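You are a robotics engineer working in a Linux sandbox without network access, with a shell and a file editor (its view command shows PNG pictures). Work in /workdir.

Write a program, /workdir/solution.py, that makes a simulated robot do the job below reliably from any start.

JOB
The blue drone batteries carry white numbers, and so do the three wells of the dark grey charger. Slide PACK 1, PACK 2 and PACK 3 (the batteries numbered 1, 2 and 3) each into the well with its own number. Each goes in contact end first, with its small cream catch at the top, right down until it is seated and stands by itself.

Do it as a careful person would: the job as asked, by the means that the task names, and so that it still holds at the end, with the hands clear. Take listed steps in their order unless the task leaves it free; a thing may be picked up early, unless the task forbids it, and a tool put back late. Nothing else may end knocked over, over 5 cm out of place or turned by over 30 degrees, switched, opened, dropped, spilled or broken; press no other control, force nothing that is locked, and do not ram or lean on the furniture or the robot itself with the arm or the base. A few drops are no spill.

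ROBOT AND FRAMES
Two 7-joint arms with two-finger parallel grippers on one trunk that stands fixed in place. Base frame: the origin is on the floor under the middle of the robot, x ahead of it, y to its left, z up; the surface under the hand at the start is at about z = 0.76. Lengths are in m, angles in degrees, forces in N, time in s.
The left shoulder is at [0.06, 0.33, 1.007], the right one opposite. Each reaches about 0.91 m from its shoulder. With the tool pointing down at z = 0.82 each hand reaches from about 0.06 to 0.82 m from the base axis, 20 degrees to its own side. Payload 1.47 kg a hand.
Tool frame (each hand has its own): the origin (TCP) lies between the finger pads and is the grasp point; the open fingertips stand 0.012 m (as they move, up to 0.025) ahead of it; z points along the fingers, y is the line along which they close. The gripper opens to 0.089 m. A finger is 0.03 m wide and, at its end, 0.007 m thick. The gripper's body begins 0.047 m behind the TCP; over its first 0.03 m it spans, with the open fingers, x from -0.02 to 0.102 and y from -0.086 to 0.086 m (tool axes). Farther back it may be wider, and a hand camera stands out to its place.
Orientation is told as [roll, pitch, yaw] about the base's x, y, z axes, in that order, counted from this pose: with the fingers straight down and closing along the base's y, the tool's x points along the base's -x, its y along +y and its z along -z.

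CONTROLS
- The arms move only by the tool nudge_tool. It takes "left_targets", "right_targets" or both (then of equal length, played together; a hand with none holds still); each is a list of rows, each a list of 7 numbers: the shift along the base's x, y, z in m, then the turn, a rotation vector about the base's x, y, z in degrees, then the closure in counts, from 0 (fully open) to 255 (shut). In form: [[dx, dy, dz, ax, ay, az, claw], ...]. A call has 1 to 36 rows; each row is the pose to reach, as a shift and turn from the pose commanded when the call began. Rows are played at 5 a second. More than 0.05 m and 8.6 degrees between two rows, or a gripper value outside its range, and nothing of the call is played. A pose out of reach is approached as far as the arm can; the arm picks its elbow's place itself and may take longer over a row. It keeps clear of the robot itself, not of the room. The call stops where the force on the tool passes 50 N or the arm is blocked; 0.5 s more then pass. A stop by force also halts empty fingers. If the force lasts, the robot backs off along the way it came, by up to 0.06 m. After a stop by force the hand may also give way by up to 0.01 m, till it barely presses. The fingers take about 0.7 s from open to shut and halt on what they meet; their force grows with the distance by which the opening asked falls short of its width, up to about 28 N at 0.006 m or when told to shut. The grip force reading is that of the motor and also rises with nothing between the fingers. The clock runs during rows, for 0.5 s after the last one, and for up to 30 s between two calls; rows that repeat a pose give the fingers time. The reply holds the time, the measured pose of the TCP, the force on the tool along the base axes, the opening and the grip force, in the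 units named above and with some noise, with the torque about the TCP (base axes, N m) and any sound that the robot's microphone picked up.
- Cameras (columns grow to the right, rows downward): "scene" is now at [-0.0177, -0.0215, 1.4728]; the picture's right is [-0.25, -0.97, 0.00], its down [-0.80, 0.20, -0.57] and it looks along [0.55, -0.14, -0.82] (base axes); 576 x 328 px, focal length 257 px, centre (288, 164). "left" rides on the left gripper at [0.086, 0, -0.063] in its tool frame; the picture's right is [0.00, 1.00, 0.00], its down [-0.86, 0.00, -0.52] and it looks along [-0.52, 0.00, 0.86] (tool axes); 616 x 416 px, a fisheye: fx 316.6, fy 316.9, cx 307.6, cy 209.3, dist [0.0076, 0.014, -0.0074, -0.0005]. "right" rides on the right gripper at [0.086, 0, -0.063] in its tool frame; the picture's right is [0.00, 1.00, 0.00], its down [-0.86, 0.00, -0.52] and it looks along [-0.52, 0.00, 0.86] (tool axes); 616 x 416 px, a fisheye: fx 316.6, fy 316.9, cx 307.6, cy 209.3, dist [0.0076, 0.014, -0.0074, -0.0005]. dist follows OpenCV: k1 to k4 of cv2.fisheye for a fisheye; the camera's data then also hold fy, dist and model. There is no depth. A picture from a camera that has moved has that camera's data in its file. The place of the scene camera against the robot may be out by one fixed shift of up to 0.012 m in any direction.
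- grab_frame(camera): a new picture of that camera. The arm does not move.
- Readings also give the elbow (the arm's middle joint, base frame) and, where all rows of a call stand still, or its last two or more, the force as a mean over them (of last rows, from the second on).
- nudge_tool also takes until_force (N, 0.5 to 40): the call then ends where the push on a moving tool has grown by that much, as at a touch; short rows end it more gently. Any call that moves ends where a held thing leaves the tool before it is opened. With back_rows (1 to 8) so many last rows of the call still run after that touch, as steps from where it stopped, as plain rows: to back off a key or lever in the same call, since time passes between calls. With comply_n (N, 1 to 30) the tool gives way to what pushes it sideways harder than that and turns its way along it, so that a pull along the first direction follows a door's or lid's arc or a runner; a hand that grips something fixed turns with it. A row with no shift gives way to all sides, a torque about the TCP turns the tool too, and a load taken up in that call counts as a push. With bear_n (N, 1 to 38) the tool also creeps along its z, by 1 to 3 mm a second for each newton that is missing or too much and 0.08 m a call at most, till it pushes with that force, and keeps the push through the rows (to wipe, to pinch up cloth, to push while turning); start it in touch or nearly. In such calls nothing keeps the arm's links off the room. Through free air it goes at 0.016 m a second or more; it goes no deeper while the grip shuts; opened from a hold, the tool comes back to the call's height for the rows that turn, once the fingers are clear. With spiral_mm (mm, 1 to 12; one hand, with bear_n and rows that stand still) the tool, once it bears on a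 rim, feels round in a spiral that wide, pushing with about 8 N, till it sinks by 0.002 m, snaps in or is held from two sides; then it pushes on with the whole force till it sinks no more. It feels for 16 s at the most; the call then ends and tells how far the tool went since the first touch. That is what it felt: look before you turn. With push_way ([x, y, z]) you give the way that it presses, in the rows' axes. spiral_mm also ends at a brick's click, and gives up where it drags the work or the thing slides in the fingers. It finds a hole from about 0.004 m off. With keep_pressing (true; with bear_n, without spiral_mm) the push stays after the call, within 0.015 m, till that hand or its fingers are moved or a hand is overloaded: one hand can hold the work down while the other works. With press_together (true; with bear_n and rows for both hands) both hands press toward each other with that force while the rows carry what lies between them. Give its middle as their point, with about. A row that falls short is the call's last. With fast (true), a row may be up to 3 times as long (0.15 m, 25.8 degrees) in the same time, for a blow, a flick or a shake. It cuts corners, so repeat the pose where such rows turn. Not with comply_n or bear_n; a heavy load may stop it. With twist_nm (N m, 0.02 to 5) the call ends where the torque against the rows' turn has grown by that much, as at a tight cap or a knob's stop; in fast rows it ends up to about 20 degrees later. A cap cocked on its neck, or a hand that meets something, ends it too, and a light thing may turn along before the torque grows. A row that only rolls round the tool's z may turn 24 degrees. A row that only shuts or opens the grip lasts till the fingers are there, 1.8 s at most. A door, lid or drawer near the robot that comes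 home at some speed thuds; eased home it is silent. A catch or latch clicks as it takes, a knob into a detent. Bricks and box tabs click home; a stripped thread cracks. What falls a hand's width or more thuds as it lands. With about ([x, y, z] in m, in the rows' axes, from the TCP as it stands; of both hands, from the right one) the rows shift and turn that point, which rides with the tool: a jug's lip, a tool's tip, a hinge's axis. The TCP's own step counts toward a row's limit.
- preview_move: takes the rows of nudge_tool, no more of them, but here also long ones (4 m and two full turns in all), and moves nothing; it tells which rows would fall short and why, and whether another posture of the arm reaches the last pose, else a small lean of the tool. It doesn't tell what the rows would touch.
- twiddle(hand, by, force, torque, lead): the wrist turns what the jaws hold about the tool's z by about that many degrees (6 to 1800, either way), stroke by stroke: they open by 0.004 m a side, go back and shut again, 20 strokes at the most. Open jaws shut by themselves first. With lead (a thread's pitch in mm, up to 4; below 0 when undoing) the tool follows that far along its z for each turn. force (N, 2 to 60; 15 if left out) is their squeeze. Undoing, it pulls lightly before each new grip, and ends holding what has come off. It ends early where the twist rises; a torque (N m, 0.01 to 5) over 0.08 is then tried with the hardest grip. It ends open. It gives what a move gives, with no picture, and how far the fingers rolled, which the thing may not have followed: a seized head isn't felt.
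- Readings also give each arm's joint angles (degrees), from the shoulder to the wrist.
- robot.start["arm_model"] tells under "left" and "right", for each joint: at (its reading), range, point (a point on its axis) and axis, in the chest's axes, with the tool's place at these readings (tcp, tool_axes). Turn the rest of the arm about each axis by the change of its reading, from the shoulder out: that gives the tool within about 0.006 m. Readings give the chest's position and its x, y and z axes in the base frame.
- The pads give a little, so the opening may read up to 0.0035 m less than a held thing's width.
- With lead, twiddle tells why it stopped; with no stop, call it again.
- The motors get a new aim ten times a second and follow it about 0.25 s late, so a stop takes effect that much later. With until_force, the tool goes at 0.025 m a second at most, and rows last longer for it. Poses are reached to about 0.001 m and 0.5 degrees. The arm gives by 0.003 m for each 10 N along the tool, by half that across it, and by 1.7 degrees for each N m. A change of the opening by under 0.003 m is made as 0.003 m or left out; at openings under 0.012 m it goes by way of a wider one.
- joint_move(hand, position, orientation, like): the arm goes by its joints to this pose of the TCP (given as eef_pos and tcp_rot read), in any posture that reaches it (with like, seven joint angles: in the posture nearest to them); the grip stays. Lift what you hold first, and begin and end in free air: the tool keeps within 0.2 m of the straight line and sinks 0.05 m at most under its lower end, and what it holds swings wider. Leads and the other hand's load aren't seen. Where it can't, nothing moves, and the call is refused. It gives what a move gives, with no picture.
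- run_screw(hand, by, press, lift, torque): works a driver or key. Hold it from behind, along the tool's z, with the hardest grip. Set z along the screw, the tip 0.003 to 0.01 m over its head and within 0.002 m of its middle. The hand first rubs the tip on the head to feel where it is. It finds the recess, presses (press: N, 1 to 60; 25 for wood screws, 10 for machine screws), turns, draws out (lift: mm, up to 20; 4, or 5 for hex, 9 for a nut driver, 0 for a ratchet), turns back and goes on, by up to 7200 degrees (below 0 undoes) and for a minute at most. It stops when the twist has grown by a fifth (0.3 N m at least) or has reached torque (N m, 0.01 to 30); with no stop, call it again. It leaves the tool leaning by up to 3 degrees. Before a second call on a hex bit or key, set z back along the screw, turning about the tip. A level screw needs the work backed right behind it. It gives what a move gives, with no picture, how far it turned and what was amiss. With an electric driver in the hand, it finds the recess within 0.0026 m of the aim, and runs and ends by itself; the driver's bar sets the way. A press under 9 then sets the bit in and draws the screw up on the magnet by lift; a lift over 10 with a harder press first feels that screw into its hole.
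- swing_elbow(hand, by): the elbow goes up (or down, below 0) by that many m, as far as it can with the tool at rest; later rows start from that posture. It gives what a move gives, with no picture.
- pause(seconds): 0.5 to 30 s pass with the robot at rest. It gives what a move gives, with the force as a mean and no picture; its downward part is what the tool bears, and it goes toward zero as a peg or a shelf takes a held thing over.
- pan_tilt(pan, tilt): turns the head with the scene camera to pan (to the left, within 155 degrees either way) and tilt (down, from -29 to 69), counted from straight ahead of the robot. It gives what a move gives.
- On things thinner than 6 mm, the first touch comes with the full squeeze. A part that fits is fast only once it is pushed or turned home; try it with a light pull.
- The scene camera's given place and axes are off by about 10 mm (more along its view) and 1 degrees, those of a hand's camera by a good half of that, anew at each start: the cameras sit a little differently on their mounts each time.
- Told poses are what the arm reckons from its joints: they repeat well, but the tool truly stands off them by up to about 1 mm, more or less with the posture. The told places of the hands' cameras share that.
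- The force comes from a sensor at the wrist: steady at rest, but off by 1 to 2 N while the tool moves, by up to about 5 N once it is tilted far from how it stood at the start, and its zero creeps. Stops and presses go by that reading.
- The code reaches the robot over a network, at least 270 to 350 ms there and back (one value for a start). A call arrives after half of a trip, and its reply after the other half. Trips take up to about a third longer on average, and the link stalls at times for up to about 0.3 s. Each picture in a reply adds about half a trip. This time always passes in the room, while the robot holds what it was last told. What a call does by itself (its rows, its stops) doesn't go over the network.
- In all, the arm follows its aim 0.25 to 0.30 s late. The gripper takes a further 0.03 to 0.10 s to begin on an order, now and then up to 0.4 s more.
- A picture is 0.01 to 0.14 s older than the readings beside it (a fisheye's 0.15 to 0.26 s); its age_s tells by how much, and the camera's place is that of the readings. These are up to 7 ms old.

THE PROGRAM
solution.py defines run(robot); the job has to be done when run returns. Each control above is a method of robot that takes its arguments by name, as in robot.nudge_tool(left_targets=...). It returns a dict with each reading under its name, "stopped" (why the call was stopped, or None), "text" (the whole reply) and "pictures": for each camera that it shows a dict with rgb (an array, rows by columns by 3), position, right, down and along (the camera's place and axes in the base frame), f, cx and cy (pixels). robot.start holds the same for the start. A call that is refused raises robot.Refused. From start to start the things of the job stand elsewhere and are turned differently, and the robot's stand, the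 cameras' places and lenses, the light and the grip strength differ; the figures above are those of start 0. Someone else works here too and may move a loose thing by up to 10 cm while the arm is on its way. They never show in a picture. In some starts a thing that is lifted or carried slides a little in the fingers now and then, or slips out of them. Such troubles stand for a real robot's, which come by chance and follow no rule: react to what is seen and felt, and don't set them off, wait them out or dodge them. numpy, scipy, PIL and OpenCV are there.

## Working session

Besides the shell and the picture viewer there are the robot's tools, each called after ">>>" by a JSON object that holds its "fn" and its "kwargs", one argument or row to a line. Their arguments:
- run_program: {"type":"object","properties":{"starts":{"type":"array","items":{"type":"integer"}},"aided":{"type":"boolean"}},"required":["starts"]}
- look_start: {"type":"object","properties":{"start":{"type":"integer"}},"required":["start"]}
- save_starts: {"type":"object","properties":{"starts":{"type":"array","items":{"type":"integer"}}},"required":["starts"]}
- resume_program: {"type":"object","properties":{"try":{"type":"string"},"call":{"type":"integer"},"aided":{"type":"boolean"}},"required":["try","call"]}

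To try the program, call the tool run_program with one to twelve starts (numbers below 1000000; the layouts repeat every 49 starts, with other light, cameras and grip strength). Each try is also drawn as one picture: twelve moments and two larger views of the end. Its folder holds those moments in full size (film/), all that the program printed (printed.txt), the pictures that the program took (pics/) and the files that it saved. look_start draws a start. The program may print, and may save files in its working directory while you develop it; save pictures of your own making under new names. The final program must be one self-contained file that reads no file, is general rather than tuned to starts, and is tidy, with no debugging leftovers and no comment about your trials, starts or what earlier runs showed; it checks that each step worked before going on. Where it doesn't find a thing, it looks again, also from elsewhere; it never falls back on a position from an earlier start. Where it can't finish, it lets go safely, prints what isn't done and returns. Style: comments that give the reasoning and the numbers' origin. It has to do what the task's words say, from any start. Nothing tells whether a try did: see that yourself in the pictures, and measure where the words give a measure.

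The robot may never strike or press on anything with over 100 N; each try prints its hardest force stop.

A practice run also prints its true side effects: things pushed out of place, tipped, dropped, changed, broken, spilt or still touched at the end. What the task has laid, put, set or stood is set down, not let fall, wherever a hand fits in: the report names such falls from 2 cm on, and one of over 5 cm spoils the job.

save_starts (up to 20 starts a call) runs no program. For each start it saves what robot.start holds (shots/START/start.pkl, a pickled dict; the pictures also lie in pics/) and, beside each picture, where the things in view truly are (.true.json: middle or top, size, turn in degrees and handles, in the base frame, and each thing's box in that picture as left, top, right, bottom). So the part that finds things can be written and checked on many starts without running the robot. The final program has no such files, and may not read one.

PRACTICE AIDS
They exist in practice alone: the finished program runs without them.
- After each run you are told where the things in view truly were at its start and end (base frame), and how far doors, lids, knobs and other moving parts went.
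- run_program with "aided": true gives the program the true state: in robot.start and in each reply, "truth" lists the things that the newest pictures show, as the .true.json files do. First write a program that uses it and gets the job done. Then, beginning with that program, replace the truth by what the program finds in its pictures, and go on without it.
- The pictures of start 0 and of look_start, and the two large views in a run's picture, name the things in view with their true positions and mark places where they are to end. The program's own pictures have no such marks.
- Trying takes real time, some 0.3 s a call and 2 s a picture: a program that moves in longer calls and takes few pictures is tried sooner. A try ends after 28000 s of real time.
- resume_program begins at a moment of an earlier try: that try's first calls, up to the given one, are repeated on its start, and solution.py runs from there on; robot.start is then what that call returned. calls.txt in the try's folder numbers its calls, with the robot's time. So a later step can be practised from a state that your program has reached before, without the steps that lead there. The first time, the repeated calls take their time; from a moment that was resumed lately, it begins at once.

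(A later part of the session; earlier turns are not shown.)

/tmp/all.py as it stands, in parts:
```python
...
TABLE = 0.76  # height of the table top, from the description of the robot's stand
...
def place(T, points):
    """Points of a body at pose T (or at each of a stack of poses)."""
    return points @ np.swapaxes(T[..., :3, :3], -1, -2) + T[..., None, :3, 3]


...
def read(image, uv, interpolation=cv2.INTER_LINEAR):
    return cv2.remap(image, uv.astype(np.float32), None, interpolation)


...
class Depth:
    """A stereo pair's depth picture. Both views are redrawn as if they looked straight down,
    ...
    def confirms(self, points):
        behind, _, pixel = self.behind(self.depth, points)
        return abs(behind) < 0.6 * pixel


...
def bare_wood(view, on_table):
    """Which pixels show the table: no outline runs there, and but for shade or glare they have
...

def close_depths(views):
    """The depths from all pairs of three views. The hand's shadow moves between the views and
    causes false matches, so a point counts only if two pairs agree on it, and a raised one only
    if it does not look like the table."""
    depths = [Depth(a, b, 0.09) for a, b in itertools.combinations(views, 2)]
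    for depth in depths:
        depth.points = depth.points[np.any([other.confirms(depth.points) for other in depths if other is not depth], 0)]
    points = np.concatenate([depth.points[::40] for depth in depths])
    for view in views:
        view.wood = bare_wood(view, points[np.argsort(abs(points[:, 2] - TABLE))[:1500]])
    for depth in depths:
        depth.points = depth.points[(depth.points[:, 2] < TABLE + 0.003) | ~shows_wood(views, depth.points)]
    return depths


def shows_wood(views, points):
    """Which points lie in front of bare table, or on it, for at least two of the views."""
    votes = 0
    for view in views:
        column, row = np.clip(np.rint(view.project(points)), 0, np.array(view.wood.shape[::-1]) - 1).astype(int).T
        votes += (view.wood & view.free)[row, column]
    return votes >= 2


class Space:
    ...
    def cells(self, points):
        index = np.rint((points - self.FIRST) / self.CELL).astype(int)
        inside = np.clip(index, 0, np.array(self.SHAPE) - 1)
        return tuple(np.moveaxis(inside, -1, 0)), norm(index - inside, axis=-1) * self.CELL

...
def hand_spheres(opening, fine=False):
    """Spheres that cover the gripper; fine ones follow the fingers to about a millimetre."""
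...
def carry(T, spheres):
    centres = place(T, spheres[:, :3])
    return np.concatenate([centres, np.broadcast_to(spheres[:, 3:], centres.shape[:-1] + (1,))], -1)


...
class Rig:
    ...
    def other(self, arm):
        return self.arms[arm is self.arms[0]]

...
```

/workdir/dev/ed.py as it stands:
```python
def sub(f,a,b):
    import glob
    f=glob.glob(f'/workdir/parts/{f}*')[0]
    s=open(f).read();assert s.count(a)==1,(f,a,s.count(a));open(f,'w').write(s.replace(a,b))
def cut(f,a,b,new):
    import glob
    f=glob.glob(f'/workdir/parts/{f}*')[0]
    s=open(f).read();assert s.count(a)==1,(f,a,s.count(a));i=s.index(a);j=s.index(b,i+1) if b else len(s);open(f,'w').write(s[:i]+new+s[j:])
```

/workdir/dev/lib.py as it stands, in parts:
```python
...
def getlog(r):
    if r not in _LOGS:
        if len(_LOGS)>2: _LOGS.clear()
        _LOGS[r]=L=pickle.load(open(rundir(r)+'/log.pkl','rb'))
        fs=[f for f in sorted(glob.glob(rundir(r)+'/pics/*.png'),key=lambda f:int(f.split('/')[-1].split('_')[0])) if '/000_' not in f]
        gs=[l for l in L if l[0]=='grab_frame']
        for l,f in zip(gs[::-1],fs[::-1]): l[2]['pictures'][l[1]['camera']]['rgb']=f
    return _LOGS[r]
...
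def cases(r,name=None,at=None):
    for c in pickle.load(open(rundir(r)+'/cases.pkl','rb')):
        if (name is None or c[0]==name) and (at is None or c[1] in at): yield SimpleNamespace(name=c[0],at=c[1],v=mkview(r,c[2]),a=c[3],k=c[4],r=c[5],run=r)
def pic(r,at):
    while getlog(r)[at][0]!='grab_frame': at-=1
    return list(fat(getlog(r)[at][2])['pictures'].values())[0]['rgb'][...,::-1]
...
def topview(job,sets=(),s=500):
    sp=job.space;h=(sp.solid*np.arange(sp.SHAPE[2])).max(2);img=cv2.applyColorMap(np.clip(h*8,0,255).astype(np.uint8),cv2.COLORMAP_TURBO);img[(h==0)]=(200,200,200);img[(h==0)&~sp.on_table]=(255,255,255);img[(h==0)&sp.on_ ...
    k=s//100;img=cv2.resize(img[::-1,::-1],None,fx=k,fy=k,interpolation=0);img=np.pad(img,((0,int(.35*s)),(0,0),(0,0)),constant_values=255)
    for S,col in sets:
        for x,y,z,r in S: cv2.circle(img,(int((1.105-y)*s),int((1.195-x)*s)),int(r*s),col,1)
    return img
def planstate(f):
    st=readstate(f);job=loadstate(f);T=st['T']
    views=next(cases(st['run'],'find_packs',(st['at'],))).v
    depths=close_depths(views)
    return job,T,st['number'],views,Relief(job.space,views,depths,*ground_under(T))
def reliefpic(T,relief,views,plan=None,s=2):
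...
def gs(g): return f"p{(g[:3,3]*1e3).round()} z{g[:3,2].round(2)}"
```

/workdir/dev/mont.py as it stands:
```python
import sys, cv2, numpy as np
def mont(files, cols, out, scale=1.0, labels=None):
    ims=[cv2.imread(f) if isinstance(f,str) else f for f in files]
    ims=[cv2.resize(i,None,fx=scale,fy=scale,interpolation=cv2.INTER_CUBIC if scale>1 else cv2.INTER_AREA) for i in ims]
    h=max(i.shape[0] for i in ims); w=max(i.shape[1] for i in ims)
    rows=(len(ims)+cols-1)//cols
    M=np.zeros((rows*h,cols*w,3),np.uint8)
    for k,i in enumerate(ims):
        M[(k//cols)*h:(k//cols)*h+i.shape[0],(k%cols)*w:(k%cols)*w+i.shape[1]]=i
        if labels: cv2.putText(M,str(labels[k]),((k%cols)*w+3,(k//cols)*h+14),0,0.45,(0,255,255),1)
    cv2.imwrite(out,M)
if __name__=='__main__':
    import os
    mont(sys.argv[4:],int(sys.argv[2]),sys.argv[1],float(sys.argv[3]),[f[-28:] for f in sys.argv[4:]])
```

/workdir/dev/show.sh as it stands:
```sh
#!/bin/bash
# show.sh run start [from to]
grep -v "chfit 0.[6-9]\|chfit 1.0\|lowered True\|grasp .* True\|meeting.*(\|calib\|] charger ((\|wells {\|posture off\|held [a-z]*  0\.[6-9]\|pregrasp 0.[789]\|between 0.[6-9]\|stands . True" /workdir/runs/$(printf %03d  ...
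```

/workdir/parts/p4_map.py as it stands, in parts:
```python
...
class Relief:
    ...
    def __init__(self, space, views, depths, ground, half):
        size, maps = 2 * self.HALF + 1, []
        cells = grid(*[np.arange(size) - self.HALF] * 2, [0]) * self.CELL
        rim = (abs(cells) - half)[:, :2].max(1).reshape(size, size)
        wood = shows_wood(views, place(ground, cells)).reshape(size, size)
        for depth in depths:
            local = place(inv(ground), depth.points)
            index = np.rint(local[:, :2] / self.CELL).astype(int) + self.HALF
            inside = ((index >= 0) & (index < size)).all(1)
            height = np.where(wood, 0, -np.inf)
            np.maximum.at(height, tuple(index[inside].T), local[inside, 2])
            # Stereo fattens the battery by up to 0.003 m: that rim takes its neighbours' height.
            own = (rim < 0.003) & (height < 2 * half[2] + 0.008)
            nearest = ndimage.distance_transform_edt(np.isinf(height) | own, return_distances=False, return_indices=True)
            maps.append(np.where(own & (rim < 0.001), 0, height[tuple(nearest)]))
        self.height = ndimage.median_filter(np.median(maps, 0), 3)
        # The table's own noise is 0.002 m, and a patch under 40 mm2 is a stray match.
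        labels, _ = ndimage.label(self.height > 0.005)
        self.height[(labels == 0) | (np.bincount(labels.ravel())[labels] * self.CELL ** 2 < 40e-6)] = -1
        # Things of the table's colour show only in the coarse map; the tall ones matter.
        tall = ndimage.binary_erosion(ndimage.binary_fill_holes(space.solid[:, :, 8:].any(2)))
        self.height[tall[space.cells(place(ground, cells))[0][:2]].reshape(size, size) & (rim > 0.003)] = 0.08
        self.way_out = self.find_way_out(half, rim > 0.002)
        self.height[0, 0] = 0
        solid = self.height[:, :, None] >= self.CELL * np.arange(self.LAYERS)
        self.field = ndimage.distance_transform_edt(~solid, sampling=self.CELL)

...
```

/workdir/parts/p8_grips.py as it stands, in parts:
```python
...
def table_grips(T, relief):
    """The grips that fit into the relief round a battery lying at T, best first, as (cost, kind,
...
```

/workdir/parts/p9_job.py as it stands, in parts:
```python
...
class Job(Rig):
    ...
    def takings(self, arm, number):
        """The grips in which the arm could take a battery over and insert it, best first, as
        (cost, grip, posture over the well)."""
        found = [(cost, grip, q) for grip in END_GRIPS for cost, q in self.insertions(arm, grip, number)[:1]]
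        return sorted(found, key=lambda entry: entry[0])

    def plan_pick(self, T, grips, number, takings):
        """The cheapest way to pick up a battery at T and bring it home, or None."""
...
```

```bash
cd /workdir; dev/show.sh 15 6 56 | grep -v "inspected" | cut -c1-150 | head -60
```

```text
[ 61 98] packs (0.667,-0.576,-43.2,up1 s0.92 #1 0.94+0.21)
[ 61 98] plan 1 right cost 3.7 fin 3.1 open 49 p[-19.2 0 20.2] z[ 0.13 0. -0.99] x[-0.99 0. -0.13] gap 11.5 area 320 1.0 s
[ 70 123] stop: joint_move ght hand): the held thing left the tool; the commanded pose is n [[0.4, 0.2, -1.1], [0.0, -0.2, 0.3]]
[ 71 124] SETBACK the battery left the right hand
[ 79 134] packs (0.428,-0.456,178.0,up1 s0.72 #2 0.60+0.02)
[ 87 148] packs (0.751,-0.335,-43.4,up1 s0.89 #3 0.83+0.00) (0.429,-0.456,177.7,up1 s0.81 #2 0.62+0.01)
[ 94 158] packs (0.428,-0.455,177.7,up1 s0.88 #2 0.78+0.03) (0.752,-0.334,-43.4,up1 s0.86 #3 0.87+0.04)
[102 172] packs (0.753,-0.335,-43.4,up1 s0.94 #1 0.95+0.20)
[102 172] plan 1 right cost 9.3 fin 6.0 open 88 p[ 0. -6.7 15.9] z[0 0.38 -0.92] x[0 -0.92 -0.38] gap 8.8 area 192 OUT [-5. -9. 0.] 0.3 s
[106 184] pregrasp 0.49 [ 1.5 -1.3 0 ] 0.1
[106 184] SETBACK battery 1 no longer lies as it did
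[115 196] packs (0.753,-0.335,-43.2,up1 s0.93 #1 0.95+0.20)
[115 196] plan 1 right cost 8.7 fin 6.0 open 88 p[ 0. -2.7 15.9] z[0 0.38 -0.92] x[0 -0.92 -0.38] gap 8.4 area 212 OUT [-5. -9. 0.] 0.3 s
[120 208] pregrasp 0.49 [ 1.5 -1.5 0 ] -0.2
[120 208] SETBACK battery 1 no longer lies as it did
[130 222] packs (0.753,-0.335,-43.2,up1 s0.94 #1 0.95+0.20)
[130 222] plan 1 right cost 8.6 fin 6.0 open 88 p[ 0. -2.7 15.9] z[0 0.38 -0.92] x[0 -0.92 -0.38] gap 9.0 area 212 OUT [-5. -9. 0.] 0.3 s
[134 234] pregrasp 0.52 [ 1.7 -1.5 0 ] -0.1
[137 241] between 0.58 [-1. -1.1 16.5]
[143 252] held right SLID 0.73 0.86 [([ 0 , -11. , 1.8]), ([-8.4, -0.2, 0 ])]
[145 257] stop row 8 (right hand): until [[0.6, -0.3, -1.2], [0.3, -0.2, -0.3]]
[148 262] laid down [ 0.54 -0.22] -51.1 0.9 s
[156 272] packs (0.549,-0.213,-51.2,up1 s0.94 #1 0.96+0.22)
[156 272] plan 1 left cost 2.7 fin 2.0 open 49 p[-14.3 0. 21.5] z[ 0.26 0 -0.97] x[0.97 0. 0.26] gap 33.4 area 268 1.2 s
[165 297] between -0.0 [-14.6 0.8 21.6]
[166 300] SETBACK the fingers did not get round battery 1
[174 310] packs (0.644,-0.219,-55.9,up1 s0.92 #1 0.94+0.19)
[181 321] packs (0.645,-0.217,-55.9,up1 s0.95 #1 0.96+0.23)
[181 321] plan 1 left cost 4.5 fin 2.0 open 43 p[-30.9 0 22.5] z[ 0.61 0. -0.79] x[ 0.79 0 0.61] gap 4.3 area 156 0.5 s
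[202 363] insert 1 right p[36.4 0. 0. ] z[-1. 0. -0.] x[ 0. 0 -1.] 0.4
[215 391] stop row 14 (right hand): until [[0.7, 0.3, -1.1], [0.0, -0.4, -0.1]]
[227 407] packs (0.425,-0.456,177.9,up1 s0.92 #2 0.94+0.18)
[227 407] plan 2 right cost 6.7 fin 6.0 open 88 p[ 0. 0 13.9] z[0 0. -1.] x[0 -1. -0.] gap 8.6 area 300 1.2 s
[233 421] between 0.46 [ 0.9 -1. 16.4]
[237 429] held right SLID 0.72 0.94 [([ 2.6, -4.7, 2.1]), ([-2. , -0.2, -0.1])]
[239 434] stop row 8 (right hand): until [[0.8, -0.4, -1.2], [0.1, -0.8, 0.1]]
[242 439] laid down [ 0.52 -0.72] 135.4 0.9 s
[250 448] packs (0.519,-0.725,135.6,up1 s0.93 #2 0.96+0.18)
[250 448] plan 2 right cost 3.4 fin 3.0 open 49 p[-16. 0 18.4] z[0 0. -1.] x[-1. 0 0.] gap 22.8 area 360 1.1 s
[258 469] rrt right [[0.73, -0.52, 1.05], [0.52, -0.15, 0.88]]
[261 475] held right SLID 0.54 0.74 [([ 2.1, 0. , -6.7]), ([-0.2, 8.1, 0.3])]
[267 485] held left SLID 0.37 0.79 [([-2.8, -1.1, 1.2]), ([-0.2, 0.5, 0.1])]
[273 498] insert 2 left p[36.1 0. 2.7] z[-0.97 0. -0.26] x[-0.26 0. 0.97] 1.2
[282 515] stop row 14 (left hand): until [[0.2, -0.7, 0.5], [0.2, -0.2, -0.1]]
[294 531] packs (0.719,0.096,179.5,up1 s0.96 #3 0.97+0.20) (0.819,0.062,83.7,up1 s0.95 #4 0.97+0.34)
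[294 531] plan 3 left cost 4.9 fin 4.4 open 49 p[-9.7 0. 21.5] z[-0.26 0 -0.97] x[-0.97 0. 0.26] gap 53.8 area 268 0.8 s
[302 550] stop row 7 (left hand): the held thing left the tool; the commanded p [[0.7, 0.0, -0.3], [-0.2, -0.2, -0.2]]
[303 552] SETBACK the battery left the left hand
[311 561] packs (0.819,0.062,83.8,up1 s0.95 #4 0.96+0.35) (0.738,0.052,-179.7,up-1 s0.82 #1 0.00+0.00)
[318 572] packs (0.820,0.061,83.9,up1 s0.95 #4 0.96+0.37) (0.739,0.051,-179.8,up-1 s0.79 #1 0.00+0.00)
[318 572] plan 3 right cost 4.5 fin 2.7 open 49 p[ -3.8 0 -22.7] z[-0.5 0. 0.87] x[-0.87 0 -0.5 ] gap 24.5 area 180 0.9 s
[330 600] REFUSED joint_move it found no way there; nothing moved
[337 612] held left SLID 0.38 0.79 [([ 0. , -0.9, 1.2]), ([ 0. , -3.4, 0.3])]
[343 624] insert 3 left p[36.1 0. 2.7] z[-0.97 0. -0.26] x[-0.26 0. 0.97] 1.2
[353 645] stop row 14 (left hand): until [[0.5, -0.8, 0.2], [-0.3, -0.3, -0.1]]
[358 654] end
```

View /workdir/runs/015_start6/film.png

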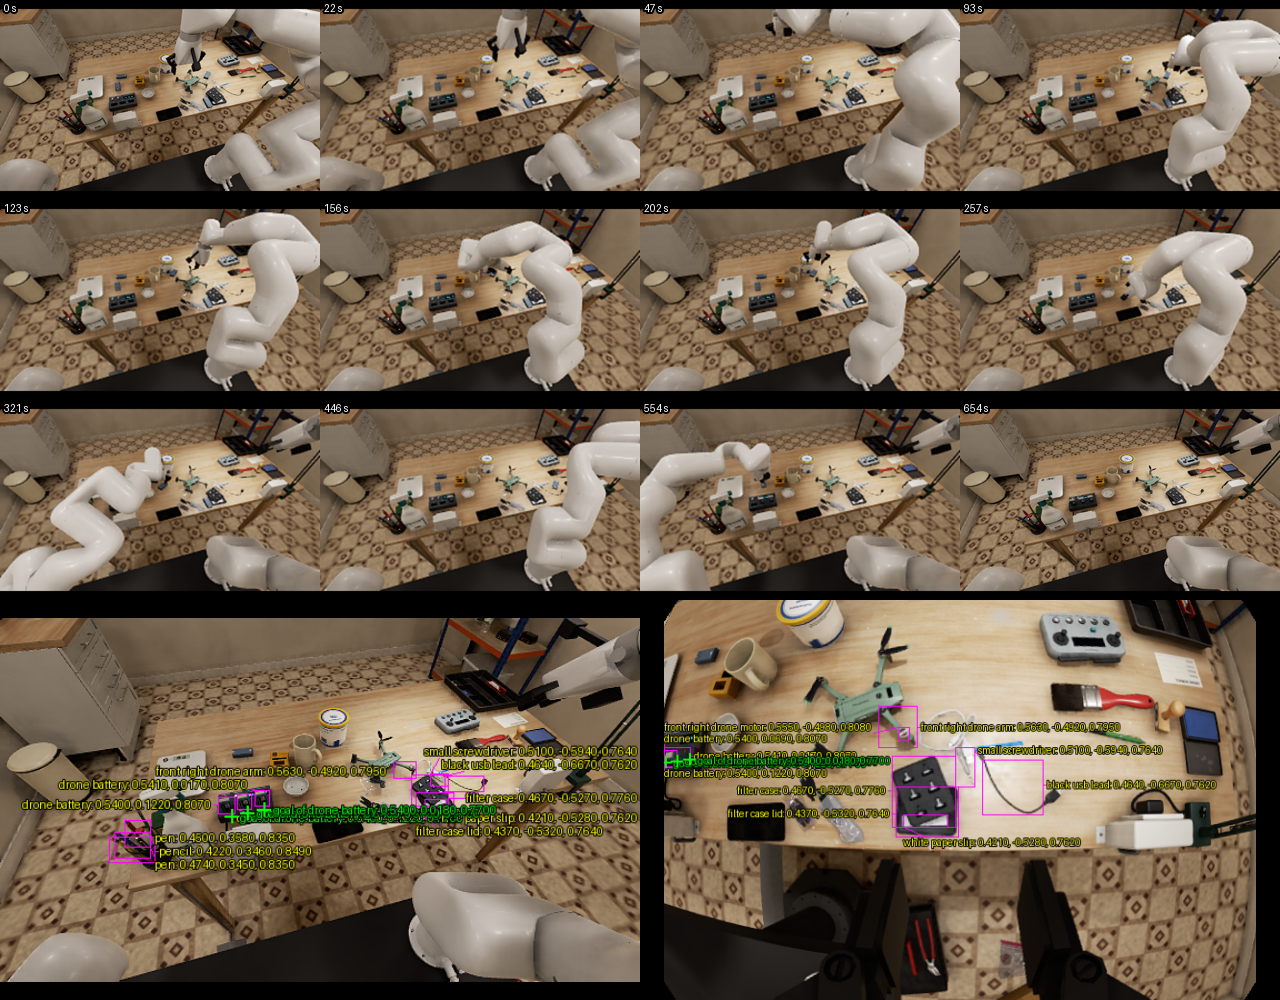

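```bash
cd /workdir; cat > /tmp/t1.py <<'E'
exec(open('/workdir/dev/lib.py').read())
job,T,n,views,relief=planstate('015_start6_181')
p=job.plan_pick(T,table_grips(T,relief),n,{a:job.takings(a,n) for a in job.arms});print(gs(p.grip),p.arm.hand)
r=reliefpic(T,relief,views,p,3)
im=topview(job,[(carry(T@p.grip,hand_spheres(.043)),(0,0,0))],2000);c=np.array([(1.195-T[0,3])*2000,(1.105-T[1,3])*2000]).astype(int);im=im[c[0]-256:c[0]+257,c[1]-256:c[1]+257]
w=views[1].rgb[...,::-1].copy();w[views[1].wood>0]//=2
L=getlog('015_start6');print([ (i,l[0]) for i,l in enumerate(L) if 181<i<192])
ims=[r,im,w]+[pic('015_start6',i) for i in range(182,196) if L[i][0]=='grab_frame'][:3]
mont(ims,3,'v/a.png',0.85)
E
python /tmp/t1.py
```

```text
p[-31.  -0.  23.] z[ 0.61  0.   -0.79] left
[(182, 'joint_move'), (183, 'nudge_tool'), (184, 'grab_frame'), (185, 'nudge_tool'), (186, 'nudge_tool'), (187, 'grab_frame'), (188, 'nudge_tool'), (189, 'nudge_tool'), (190, 'joint_move'), (191, 'joint_move')]
```

View /workdir/v/a.png

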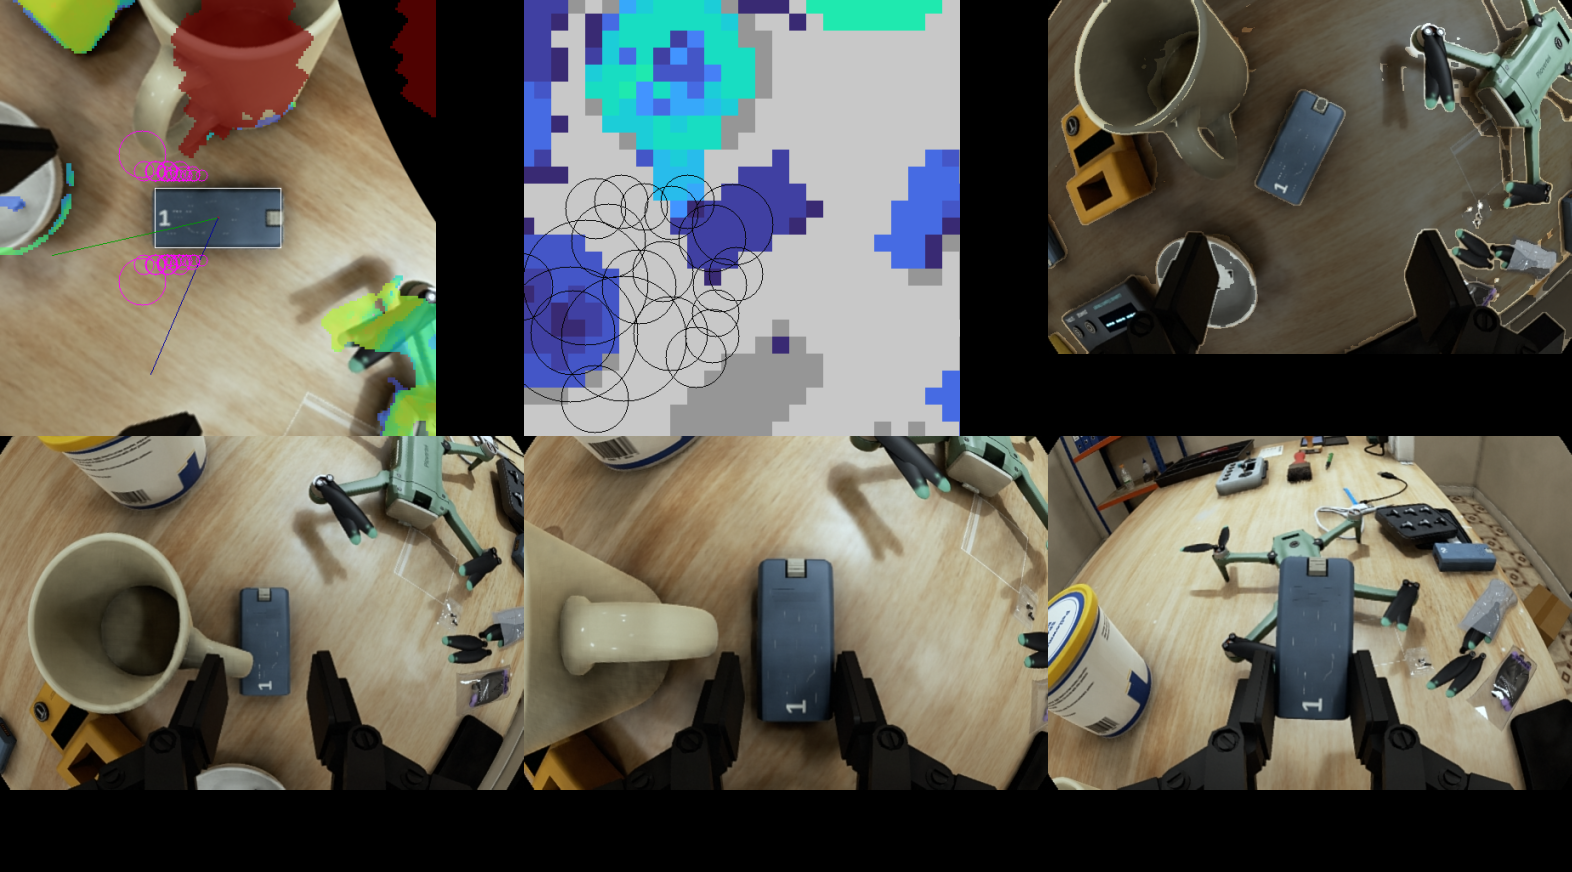

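```bash
cd /workdir; cat > /tmp/e.py <<'E'
exec(open('/workdir/dev/ed.py').read())
cut('p4','def close_depths(views):','def shows_wood','''def close_depths(views, space):
    """The depths from all pairs of three views. The hand's shadow moves between the views and
    causes false matches, so a point counts only if two pairs agree on it, and a raised one that
    looks like the table only if the map, too, holds something there."""
    depths = [Depth(a, b, 0.09) for a, b in itertools.combinations(views, 2)]
    for depth in depths:
        depth.points = depth.points[np.any([other.confirms(depth.points) for other in depths if other is not depth], 0)]
    points = np.concatenate([depth.points[::40] for depth in depths])
    for view in views:
        view.wood = bare_wood(view, points[np.argsort(abs(points[:, 2] - TABLE))[:1500]])
    for depth in depths:
        height = depth.points[:, 2] - TABLE
        mapped = (height > 0.025) & (space.field[space.cells(depth.points)[0]] < 1.5 * space.CELL)
        depth.points = depth.points[(height < 0.003) | mapped | ~shows_wood(views, depth.points)]
    return depths


''')
sub('p7','close_depths(views)','close_depths(views, self.space)')
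s=open('/workdir/dev/lib.py').read().replace('close_depths(views)','close_depths(views,job.space)');open('/workdir/dev/lib.py','w').write(s)
E
python /tmp/e.py; cat dev/t_plan.py; ls /tmp/pl | tr '\n' ' '; ls runs/015_*/st_*[0-9].gz | wc -l;  python dev/t_plan.py 015_start6_181 015_start6_102 014_start2_$(grep -m1 "plan 3" runs/014_start2/dev.txt | cut -c2-4|tr -d ' ') 014_start9_$(grep -m1 "plan 3" runs/014_start9/dev.txt | cut -c2-4|tr -d ' ') 014_start8_129 014_start3_$(grep -m1 "plan 2" runs/014_start3/dev.txt | cut -c2-4|tr -d ' ') 015_start39_$(grep -m1 "plan 2" runs/015_start39/dev.txt | cut -c2-4|tr -d ' ') 015_start18_$(grep -m1 "plan 3" runs/015_start18/dev.txt | cut -c2-4|tr -d ' ')
```

```text
exec(open('/workdir/dev/lib.py').read())
ims=[]
for n in sys.argv[1:]:
    f=n
    job,T,number,views,relief=planstate(f);t=time.process_time();job.bumps=[]
    G=table_grips(T,relief);t1=time.process_time();tk={a:job.takings(a,number) for a in job.arms};p=job.plan_pick(T,G,number,tk)
    print(n,len(G),relief.way_out,p and f"{p.arm.hand} cost {p.cost:.1f} fin {p.finish:.1f} open {p.opening:.4f} {gs(p.grip)} gap {1e3*relief.gap(carry(inv(ground_under(T)[0])@T@p.grip,hand_spheres(p.opening,True))).min():.1f} area {contact(p.grip,closing_axis(p.grip))}",round(t1-t,1),round(time.process_time()-t1,1))
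    ims.append(reliefpic(T,relief,views,p))
mont(ims,4,'v/a.png')
013_start0_114.pkl 013_start0_164.pkl 013_start0_188.pkl 013_start0_212.pkl 013_start0_62.pkl 013_start11_149.pkl 013_start11_62.pkl 013_start11_85.pkl 013_start12_59.pkl 013_start12_70.pkl 013_start12_93.pkl 013_start2_59.pkl 013_start2_83.pkl 013_start3_111.pkl 013_start3_159.pkl 013_start3_175.pkl 013_start3_191.pkl 013_start3_207.pkl 013_start3_224.pkl 013_start3_68.pkl 013_start3_88.pkl 013_start4_147.pkl 013_start4_171.pkl 013_start4_222.pkl 013_start4_246.pkl 013_start4_59.pkl 013_start4_82.pkl 013_start4_99.pkl 013_start5_132.pkl 013_start5_181.pkl 013_start5_61.pkl 013_start6_109.pkl 013_start6_124.pkl 013_start6_148.pkl 013_start6_67.pkl 013_start6_84.pkl 013_start7_63.pkl 013_start8_134.pkl 013_start8_152.pkl 013_start8_237.pkl 013_start8_255.pkl 013_start8_299.pkl 013_start9_109.pkl 013_start9_133.pkl 013_start9_150.pkl 013_start9_172.pkl 013_start9_238.pkl 013_start9_245.pkl 013_start9_252.pkl 013_start9_60.pkl 56
015_start6_181 5017 [0. 0. 0.] right cost 7.1 fin 6.0 open 0.0880 p[ 0. -5. 15.] z[-0.    0.26 -0.97] gap 27.9 area 252.0 0.6 0.6
015_start6_102 1522 [-0.005  -0.0087  0.    ] right cost 9.9 fin 6.0 open 0.0880 p[  0. -13.  15.] z[-0.    0.26 -0.97] gap 10.8 area 156.0 0.9 0.5
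014_start2_154 19561 [0. 0. 0.] right cost 10.7 fin 6.0 open 0.0880 p[ 0.  7. 17.] z[-0.    0.5  -0.87] gap 8.9 area 152.0 0.7 0.7
014_start9_159 10749 [0. 0. 0.] right cost 8.0 fin 3.9 open 0.0490 p[-20.  -0.  23.] z[-0.5   0.   -0.87] gap 7.2 area 168.0 0.6 0.4
014_start8_129 16581 [0. 0. 0.] right cost 5.8 fin 3.0 open 0.0430 p[-16.  -0.  23.] z[-0.  0. -1.] gap 1.9 area 240.0 0.7 0.8
014_start3_131 15983 [0. 0. 0.] left cost 10.2 fin 6.0 open 0.0490 p[-13.   0.  24.] z[ 0.71 -0.   -0.71] gap 3.9 area 112.0 0.7 0.7
015_start39_196 13806 [0. 0. 0.] left cost 4.7 fin 3.7 open 0.0490 p[19.  0. 23.] z[-0.13 -0.   -0.99] gap 7.0 area 244.0 0.7 0.5
015_start18_157 18138 [0. 0. 0.] right cost 9.7 fin 6.0 open 0.0490 p[17.  0. 23.] z[ 0.61 -0.   -0.79] gap 17.2 area 156.0 0.8 0.6
```

View /workdir/v/a.png

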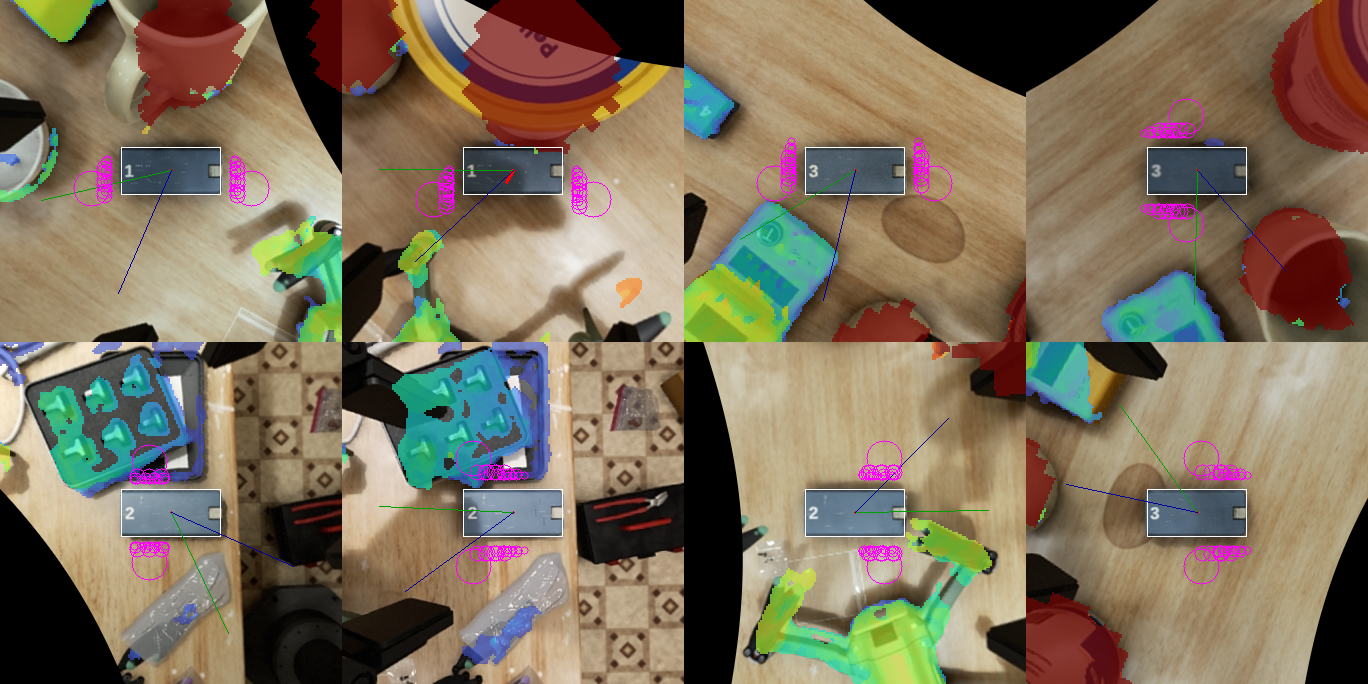

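```bash
cd /workdir; cat > /tmp/e.py <<'E'
exec(open('/workdir/dev/ed.py').read())
cut('p4',"        # Things of the table's colour show only","        self.way_out =",'''        # Things of the table's colour show only in the coarse map, which fattens all by 0.01 m:
        # take over the core of what is tall there, and all of what has no counterpart here.
        columns = space.cells(place(ground, cells).reshape(size, size, 3))[0][:2]
        tall = ndimage.binary_erosion(ndimage.binary_fill_holes(space.solid[:, :, 8:].any(2)))[columns]
        missed = space.solid[:, :, 5:].any(2)[columns] & (ndimage.uniform_filter(1.0 * (self.height > 0.025), 23) < 0.1)
        self.height[(tall | missed) & (rim > 0.003)] = 0.08
''')
E
python /tmp/e.py; p(){ echo $(printf %03d $1)_start$2_$(grep -m1 "plan $3" runs/$(printf %03d $1)_start$2/dev.txt | cut -c2-4|tr -d ' '); }; python dev/t_plan.py 015_start6_181 015_start6_102 $(p 14 7 1) $(p 14 8 1) $(p 15 15 1) $(p 15 18 1) $(p 15 39 2) $(p 15 39 1) $(p 15 13 1) $(p 15 20 1) $(p 15 31 1) $(p 15 17 1)
```

```text
015_start6_181 3258 [0. 0. 0.] right cost 7.1 fin 6.0 open 0.0880 p[ 0. -5. 15.] z[-0.    0.26 -0.97] gap 16.2 area 252.0 0.6 0.4
015_start6_102 1210 [-0.005  -0.0087  0.    ] right cost 10.2 fin 6.0 open 0.0880 p[  0. -13.  15.] z[-0.    0.26 -0.97] gap 4.6 area 156.0 1.0 0.4
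014_start7_68 7859 [0.    0.015 0.   ] right cost 3.2 fin 2.1 open 0.0490 p[-14.  -0.  21.] z[-0.26  0.   -0.97] gap 9.9 area 268.0 1.0 0.2
014_start8_64 16586 [0. 0. 0.] right cost 2.7 fin 2.1 open 0.0490 p[-17.  -0.  20.] z[-0.13  0.   -0.99] gap 9.3 area 320.0 0.7 0.5
015_start15_80 4870 [0. 0. 0.] right cost 3.1 fin 2.0 open 0.0490 p[-23.  -0.  23.] z[ 0.13  0.   -0.99] gap 4.0 area 224.0 0.7 0.3
015_start18_61 6864 [0.01 0.   0.  ] right cost 2.3 fin 2.0 open 0.0490 p[-14.   0.  21.] z[ 0.26 -0.   -0.97] gap 9.8 area 268.0 1.0 0.3
015_start39_196 13610 [0. 0. 0.] left cost 4.7 fin 3.7 open 0.0490 p[19.  0. 23.] z[-0.13 -0.   -0.99] gap 7.0 area 244.0 0.7 0.5
015_start39_63 6895 [-0.015  0.     0.   ] left cost 4.9 fin 4.3 open 0.0490 p[-18.  -0.  21.] z[ 0.26  0.   -0.97] gap 10.6 area 268.0 1.0 0.2
015_start13_63 14480 [0. 0. 0.] right cost 2.2 fin 1.9 open 0.0490 p[-8. -0. 18.] z[-0.  0. -1.] gap 24.6 area 360.0 0.7 0.7
015_start20_61 2684 [0. 0. 0.] right cost 3.1 fin 1.9 open 0.0490 p[-24.   0.  21.] z[-0. -0. -1.] gap 3.4 area 260.0 0.6 0.3
015_start31_78 3617 [0. 0. 0.] right cost 23.0 fin 6.0 open 0.0890 p[13. -5. 22.] z[-0.5   0.5  -0.71] gap 1.0 area 144.0 0.6 0.3
015_start17_61 18407 [0. 0. 0.] left cost 3.9 fin 3.4 open 0.0490 p[-22.  -0.  21.] z[ 0.26  0.   -0.97] gap 28.6 area 268.0 0.7 0.8
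```

View /workdir/v/a.png

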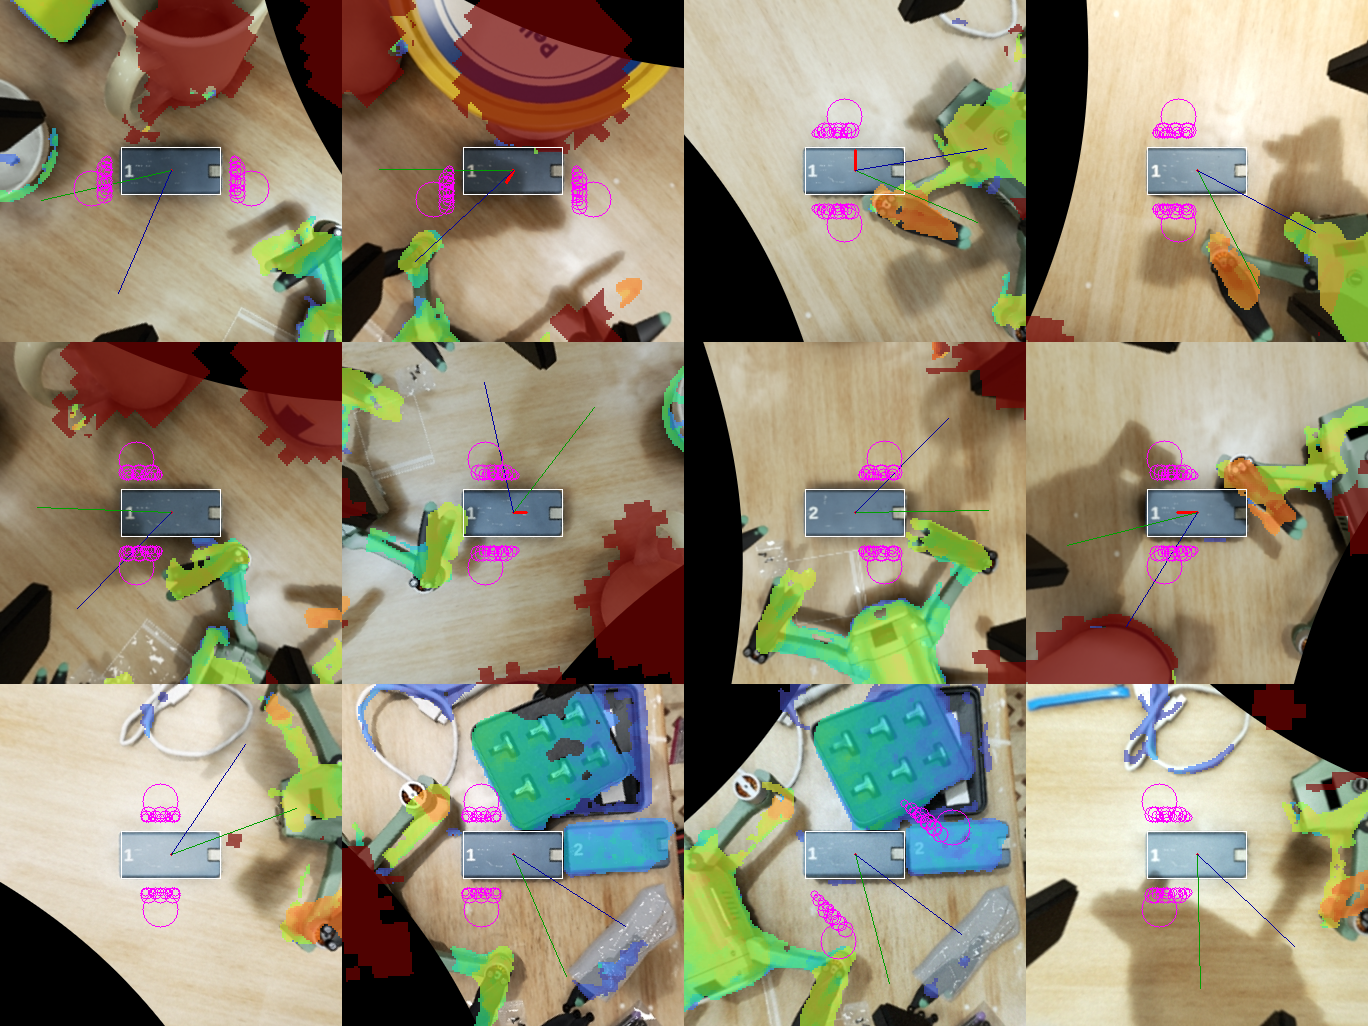

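```bash
cd /workdir; dev/show.sh 15 31 56 125 | grep -v "inspected" | cut -c1-170; echo; dev/show.sh 15 39 60 | grep -v "inspected\|packs\|rrt" | cut -c1-150; echo;  dev/show.sh 15 14 170 | cut -c1-150; grep chfit runs/015_start14/dev.txt | tail -2
```

```text
[ 62 99] packs (0.785,0.306,129.3,up1 s0.96 #4 0.96+0.32) (0.824,0.385,-82.6,up1 s0.94 #3 0.95+0.16)
[ 71 114] packs (0.870,-0.340,-137.2,up1 s0.92 #2 0.93+0.20) (0.926,-0.286,-140.6,up1 s0.83 #1 0.85+0.07)
[ 78 124] packs (0.871,-0.339,-137.2,up1 s0.92 #2 0.94+0.17) (0.927,-0.286,-140.4,up1 s0.92 #1 0.96+0.21)
[ 78 124] plan 1 right cost 23.0 fin 6.0 open 89 p[13.4 -5.4 21.9] z[-0.5 0.5 -0.71] x[-0.5 0.5 0.71] gap 1.0 area 144 0.2 s
[ 90 152] stop row 7 (right hand): until [[-0.2, 0.1, -0.3], [0.5, 1.4, 0.8]]
[ 93 157] laid down [ 0.6 -0.01] -27.2 1.3 s
[101 166] packs (0.591,0.009,-55.8,up1 s0.94 #1 0.95+0.20)
[101 166] plan 1 right cost 4.1 fin 2.0 open 43 p[-6.6 0. 22.3] z[-0.38 0 -0.92] x[-0.92 0. 0.38] gap 3.7 area 220 1.0 s
[116 197] held left SLID 0.34 0.82 [([0.1, 0. , 2.4]), ([-0.1, -0.8, -0.4])]
[122 209] insert 1 left p[36.4 0. 0. ] z[-1. 0. -0.] x[ 0. 0 -1.] 0.4
[124 212] REFUSED joint_move it found no way there; nothing moved

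[ 63 102] plan 1 left cost 4.9 fin 4.3 open 49 p[-18.3 0 21.5] z[ 0.26 0. -0.97] x[-0.97 0. -0.26] gap 10.6 area 268 OUT [-15. 0. 0.] 0.2 s
[ 76 133] held left SLID 0.49 0.77 [([ 0.6, -0.3, -4.3]), ([-0.2, 5.8, -0.3])]
[ 83 146] held right 0.59 0.6 [([-0.3, 0.1, -0.4]), ([ 0.4, 0.9, -0.1])]
[ 87 155] insert 1 right p[35. 0. 5.2] z[-0.87 0. -0.5 ] x[-0.5 0. 0.87] 2.5
[ 91 165] held right SLID 0.36 0.63 [([-4.3, -0.3, -3.5]), ([-0.2, -8.5, -0.1])]
[114 197] stop row 4 (right hand): until [[0.1, 0.0, -0.2], [0.7, 0.0, 1.0]]
[118 202] stop row 4 (right hand): until [[0.3, -0.1, -0.1], [0.3, -0.3, 1.8]]
[129 217] lowered False [-8.8 -3.1 28.4] F [1.6, -0.2, 7.5]
[130 219] SETBACK battery 1 has swung in the fingers, or does not go into its well
[131 219] REFUSED joint_move it found no way there; nothing moved
[145 244] laid down [0.7677 0.2957] 175.8 0.9 s
[148 252] stop: joint_move ft hand): the held thing left the tool; the commanded pose is no [[0.2, 0.4, -0.5], [1.2, 0.6, 0.0]]
[149 253] SETBACK the battery left the left hand
[164 274] plan 1 right cost 3.7 fin 2.0 open 49 p[29.2 0 19.2] z[-0.87 0. -0.5 ] x[-0.5 0 0.87] gap 63.3 area 176 1.5 s
[175 304] insert 1 right p[29.2 0 19.3] z[-0.87 0. -0.5 ] x[-0.5 0 0.87] 1.7
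[183 320] stop row 15 (right hand): until [[0.2, 0.0, 0.1], [1.6, 0.7, 0.5]]
[196 340] plan 2 left cost 4.7 fin 3.7 open 49 p[19.2 0. 22.7] z[-0.13 0 -0.99] x[ 0.99 0 -0.13] gap 7.0 area 244 0.4 s
[205 362] insert 2 left p[19.2 0. 22.8] z[-0.13 0 -0.99] x[ 0.99 0 -0.13] 3.7
[207 364] REFUSED joint_move it found no way there; nothing moved
[211 372] held left SLID 0.41 0.67 [([-3.3, 0 , -4.9]), ([1.3, 1.5, 0.1])]
[216 384] stop row 14 (left hand): until [[0.3, -0.5, 0.2], [0.9, 0.5, 0.2]]
[230 407] plan 3 right cost 3.7 fin 1.8 open 49 p[29.2 0. 19.2] z[-0.87 0 -0.5 ] x[-0.5 0. 0.87] gap 80.8 area 176 1.2 s
[239 432] insert 3 right p[29.2 0. 19.3] z[-0.87 0 -0.5 ] x[-0.5 0. 0.87] 2.0
[241 440] stop: joint_move ght hand): the held thing left the tool; the commanded pose is n [[-0.1, -0.2, 0.3], [1.9, -0.2, 0.3]]
[242 441] SETBACK the battery left the right hand
[250 451] charger None
[257 462] charger None
[264 473] charger None
[264 473] SETBACK the charger or its numbers cannot be made out
[308 537] charger None
[322 566] end

[173 289] inspected left [0.695 0.034] eye [-0.02 0 0.18] 2.0 s
[173 289] packs (0.819,-0.041,84.0,up1 s0.95 #4 0.97+0.32) (0.695,0.030,-62.2,up1 s0.95 #3 0.96+0.18)
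[173 289] plan 3 left cost 3.2 fin 2.9 open 49 p[-11.2 0 20.2] z[ 0.13 0. -0.99] x[ 0.99 0 0.13] gap 24.5 area 320 0.8 s
[178 302] stop row 12 (left hand): until [[-0.5, -0.5, 0.4], [0.3, 2.3, -2.6]]
[180 303] between 0.01 [-9.4 -0.2 35.5]
[181 306] SETBACK the fingers did not get round battery 3
[189 315] inspected left [0.695 0.03 ] eye [-0.02 0 0.18] 1.8 s
[189 315] packs (0.819,-0.040,83.9,up1 s0.95 #4 0.96+0.31) (0.675,-0.017,-58.1,up1 s0.93 #3 0.94+0.16)
[196 324] inspected left [ 0.675 -0.017] eye [-0.02 0 0.18] 1.9 s
[196 324] packs (0.819,-0.041,83.9,up1 s0.96 #4 0.97+0.32) (0.675,-0.017,-57.9,up1 s0.95 #3 0.96+0.17)
[196 324] plan 3 right cost 3.3 fin 2.6 open 49 p[-8. 0 18.4] z[0 0. -1.] x[-1. 0. 0.] gap 10.3 area 360 1.2 s
[206 347] rrt right [[0.37, -0.24, 1.09], [0.49, -0.1, 0.92]]
[221 374] insert 3 left p[36.4 0. 0. ] z[-1. 0. -0.] x[ 0. 0 -1.] 1.1
[225 380] held left SLID 0.36 0.9 [([-6.7, 0.3, -2.1]), ([ 0.4, -5.4, -0.3])]
[227 383] chfit 0.0 [0. 0. 0.] -0.0
[228 386] rrt left [[0.63, -0.0, 1.3], [0.53, -0.04, 0.94]]
[236 399] inspected left [ 0.558 -0.032] eye [ 0.02 -0.01 0.23] 3.8 s
[236 399] charger None
[243 408] inspected left [ 0.558 -0.032] eye [ 0.02 -0.01 0.23] 1.9 s
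[243 408] charger None
[250 417] inspected left [ 0.558 -0.032] eye [ 0.02 -0.01 0.35] 1.9 s
[250 417] charger None
[250 417] SETBACK the charger or its numbers cannot be made out
[250 417] end
[225  380]   chfit 1.0 [-0.9  1.6 -1.6] -0.4
[227  383]   chfit 0.0 [0. 0. 0.] -0.0
```

```bash
cd /workdir; cat > /tmp/t1.py <<'E'
exec(open('/workdir/dev/lib.py').read())
ims=[pic('015_start14',i) for i in (225,227,236)]+[pic('015_start39',i) for i in (91,113,250)]
mont(ims,3,'v/a.png',0.85)
for r in ('015_start14','015_start39'):
  for c in cases(r,'fit_held',range(91,100) if '39' in r else (225,227)): print(c.at,gs(c.a[1]),gs(inv(c.r[0])@c.v.tool))
E
python /tmp/t1.py; sed 's/  */ /g' runs/015_start39/dev.txt | awk '{n=substr($0,2,4)+0; if(n>=87&&n<=130)print}' | cut -c1-120
```

```text
225 p[36.  0.  0.] z[-1.  0. -0.] p[43. -0. -2.] z[-1.   -0.01  0.09]
227 p[43. -0. -2.] z[-1.   -0.01  0.09] p[45.  0. -2.] z[-0.99 -0.01  0.1 ]
91 p[35.  0.  5.] z[-0.87  0.   -0.5 ] p[40.  0.  3.] z[-0.93  0.   -0.37]
93 p[40.  0.  3.] z[-0.93  0.   -0.37] p[40.  0.  3.] z[-0.93 -0.   -0.37]
95 p[40.  0.  3.] z[-0.93  0.   -0.37] p[40.  0.  3.] z[-0.93 -0.   -0.37]
97 p[40.  0.  3.] z[-0.93  0.   -0.37] p[40.  0.  3.] z[-0.93 -0.   -0.37]
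99 p[40.  0.  3.] z[-0.93  0.   -0.37] p[40.  0.  3.] z[-0.93 -0.   -0.37]
[ 87 155] insert 1 right p[35. 0. 5.2] z[-0.87 0. -0.5 ] x[-0.5 0. 0.87] 2.5
[ 88 158] rrt right [[0.34, 0.24, 1.09], [0.8, -0.02, 0.93]]
[ 91 165] held right SLID 0.36 0.63 [([-4.3, -0.3, -3.5]), ([-0.2, -8.5, -0.1])]
[ 91 165] chfit 0.98 [ 1.2 -0.5 -1.7] -0.0
[ 93 168] held right 0.68 0.68 [([-0.2, -0. , -0.4]), ([-0.1, 0.3, -0.1])]
[ 93 168] chfit 0.97 [ 0.4 -0.2 -1.4] 0.0
[ 95 170] held right 0.68 0.68 [([-0.2, -0. , -0.4]), ([-0. , 0.3, -0.1])]
[ 95 170] chfit 0.97 [-0.2 0.2 -1.9] 0.0
[ 97 172] held right 0.65 0.65 [([-0.2, 0. , -0.4]), ([ 0.1, 0.2, -0.1])]
[ 97 172] chfit 0.97 [-0.1 -0.1 -2. ] -0.0
[ 99 173] held right 0.66 0.66 [([-0.2, -0. , -0.5]), ([ 0.1, 0.1, -0.1])]
[ 99 173] chfit 0.98 [ 0. -0.1 -2.3] -0.0
[114 197] stop: nudge_tool row 4 (right hand): the force on the tool changed by as much as [[0.1, 0.0, -0.2], [0.7, 0.0,
[118 202] stop: nudge_tool row 4 (right hand): the force on the tool changed by as much as [[0.3, -0.1, -0.1], [0.3, -0.
[129 217] lowered False [-8.8 -3.1 28.4] F [1.6, -0.2, 7.5]
[130 219] SETBACK battery 1 has swung in the fingers, or does not go into its well
[130 219] meeting p[-24. 0. 19.9] z[ 0. 0. -1.] x[-1. 0. 0.] (3.3, ([0.35, 0.11, 0.83])) 0.3 s
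```

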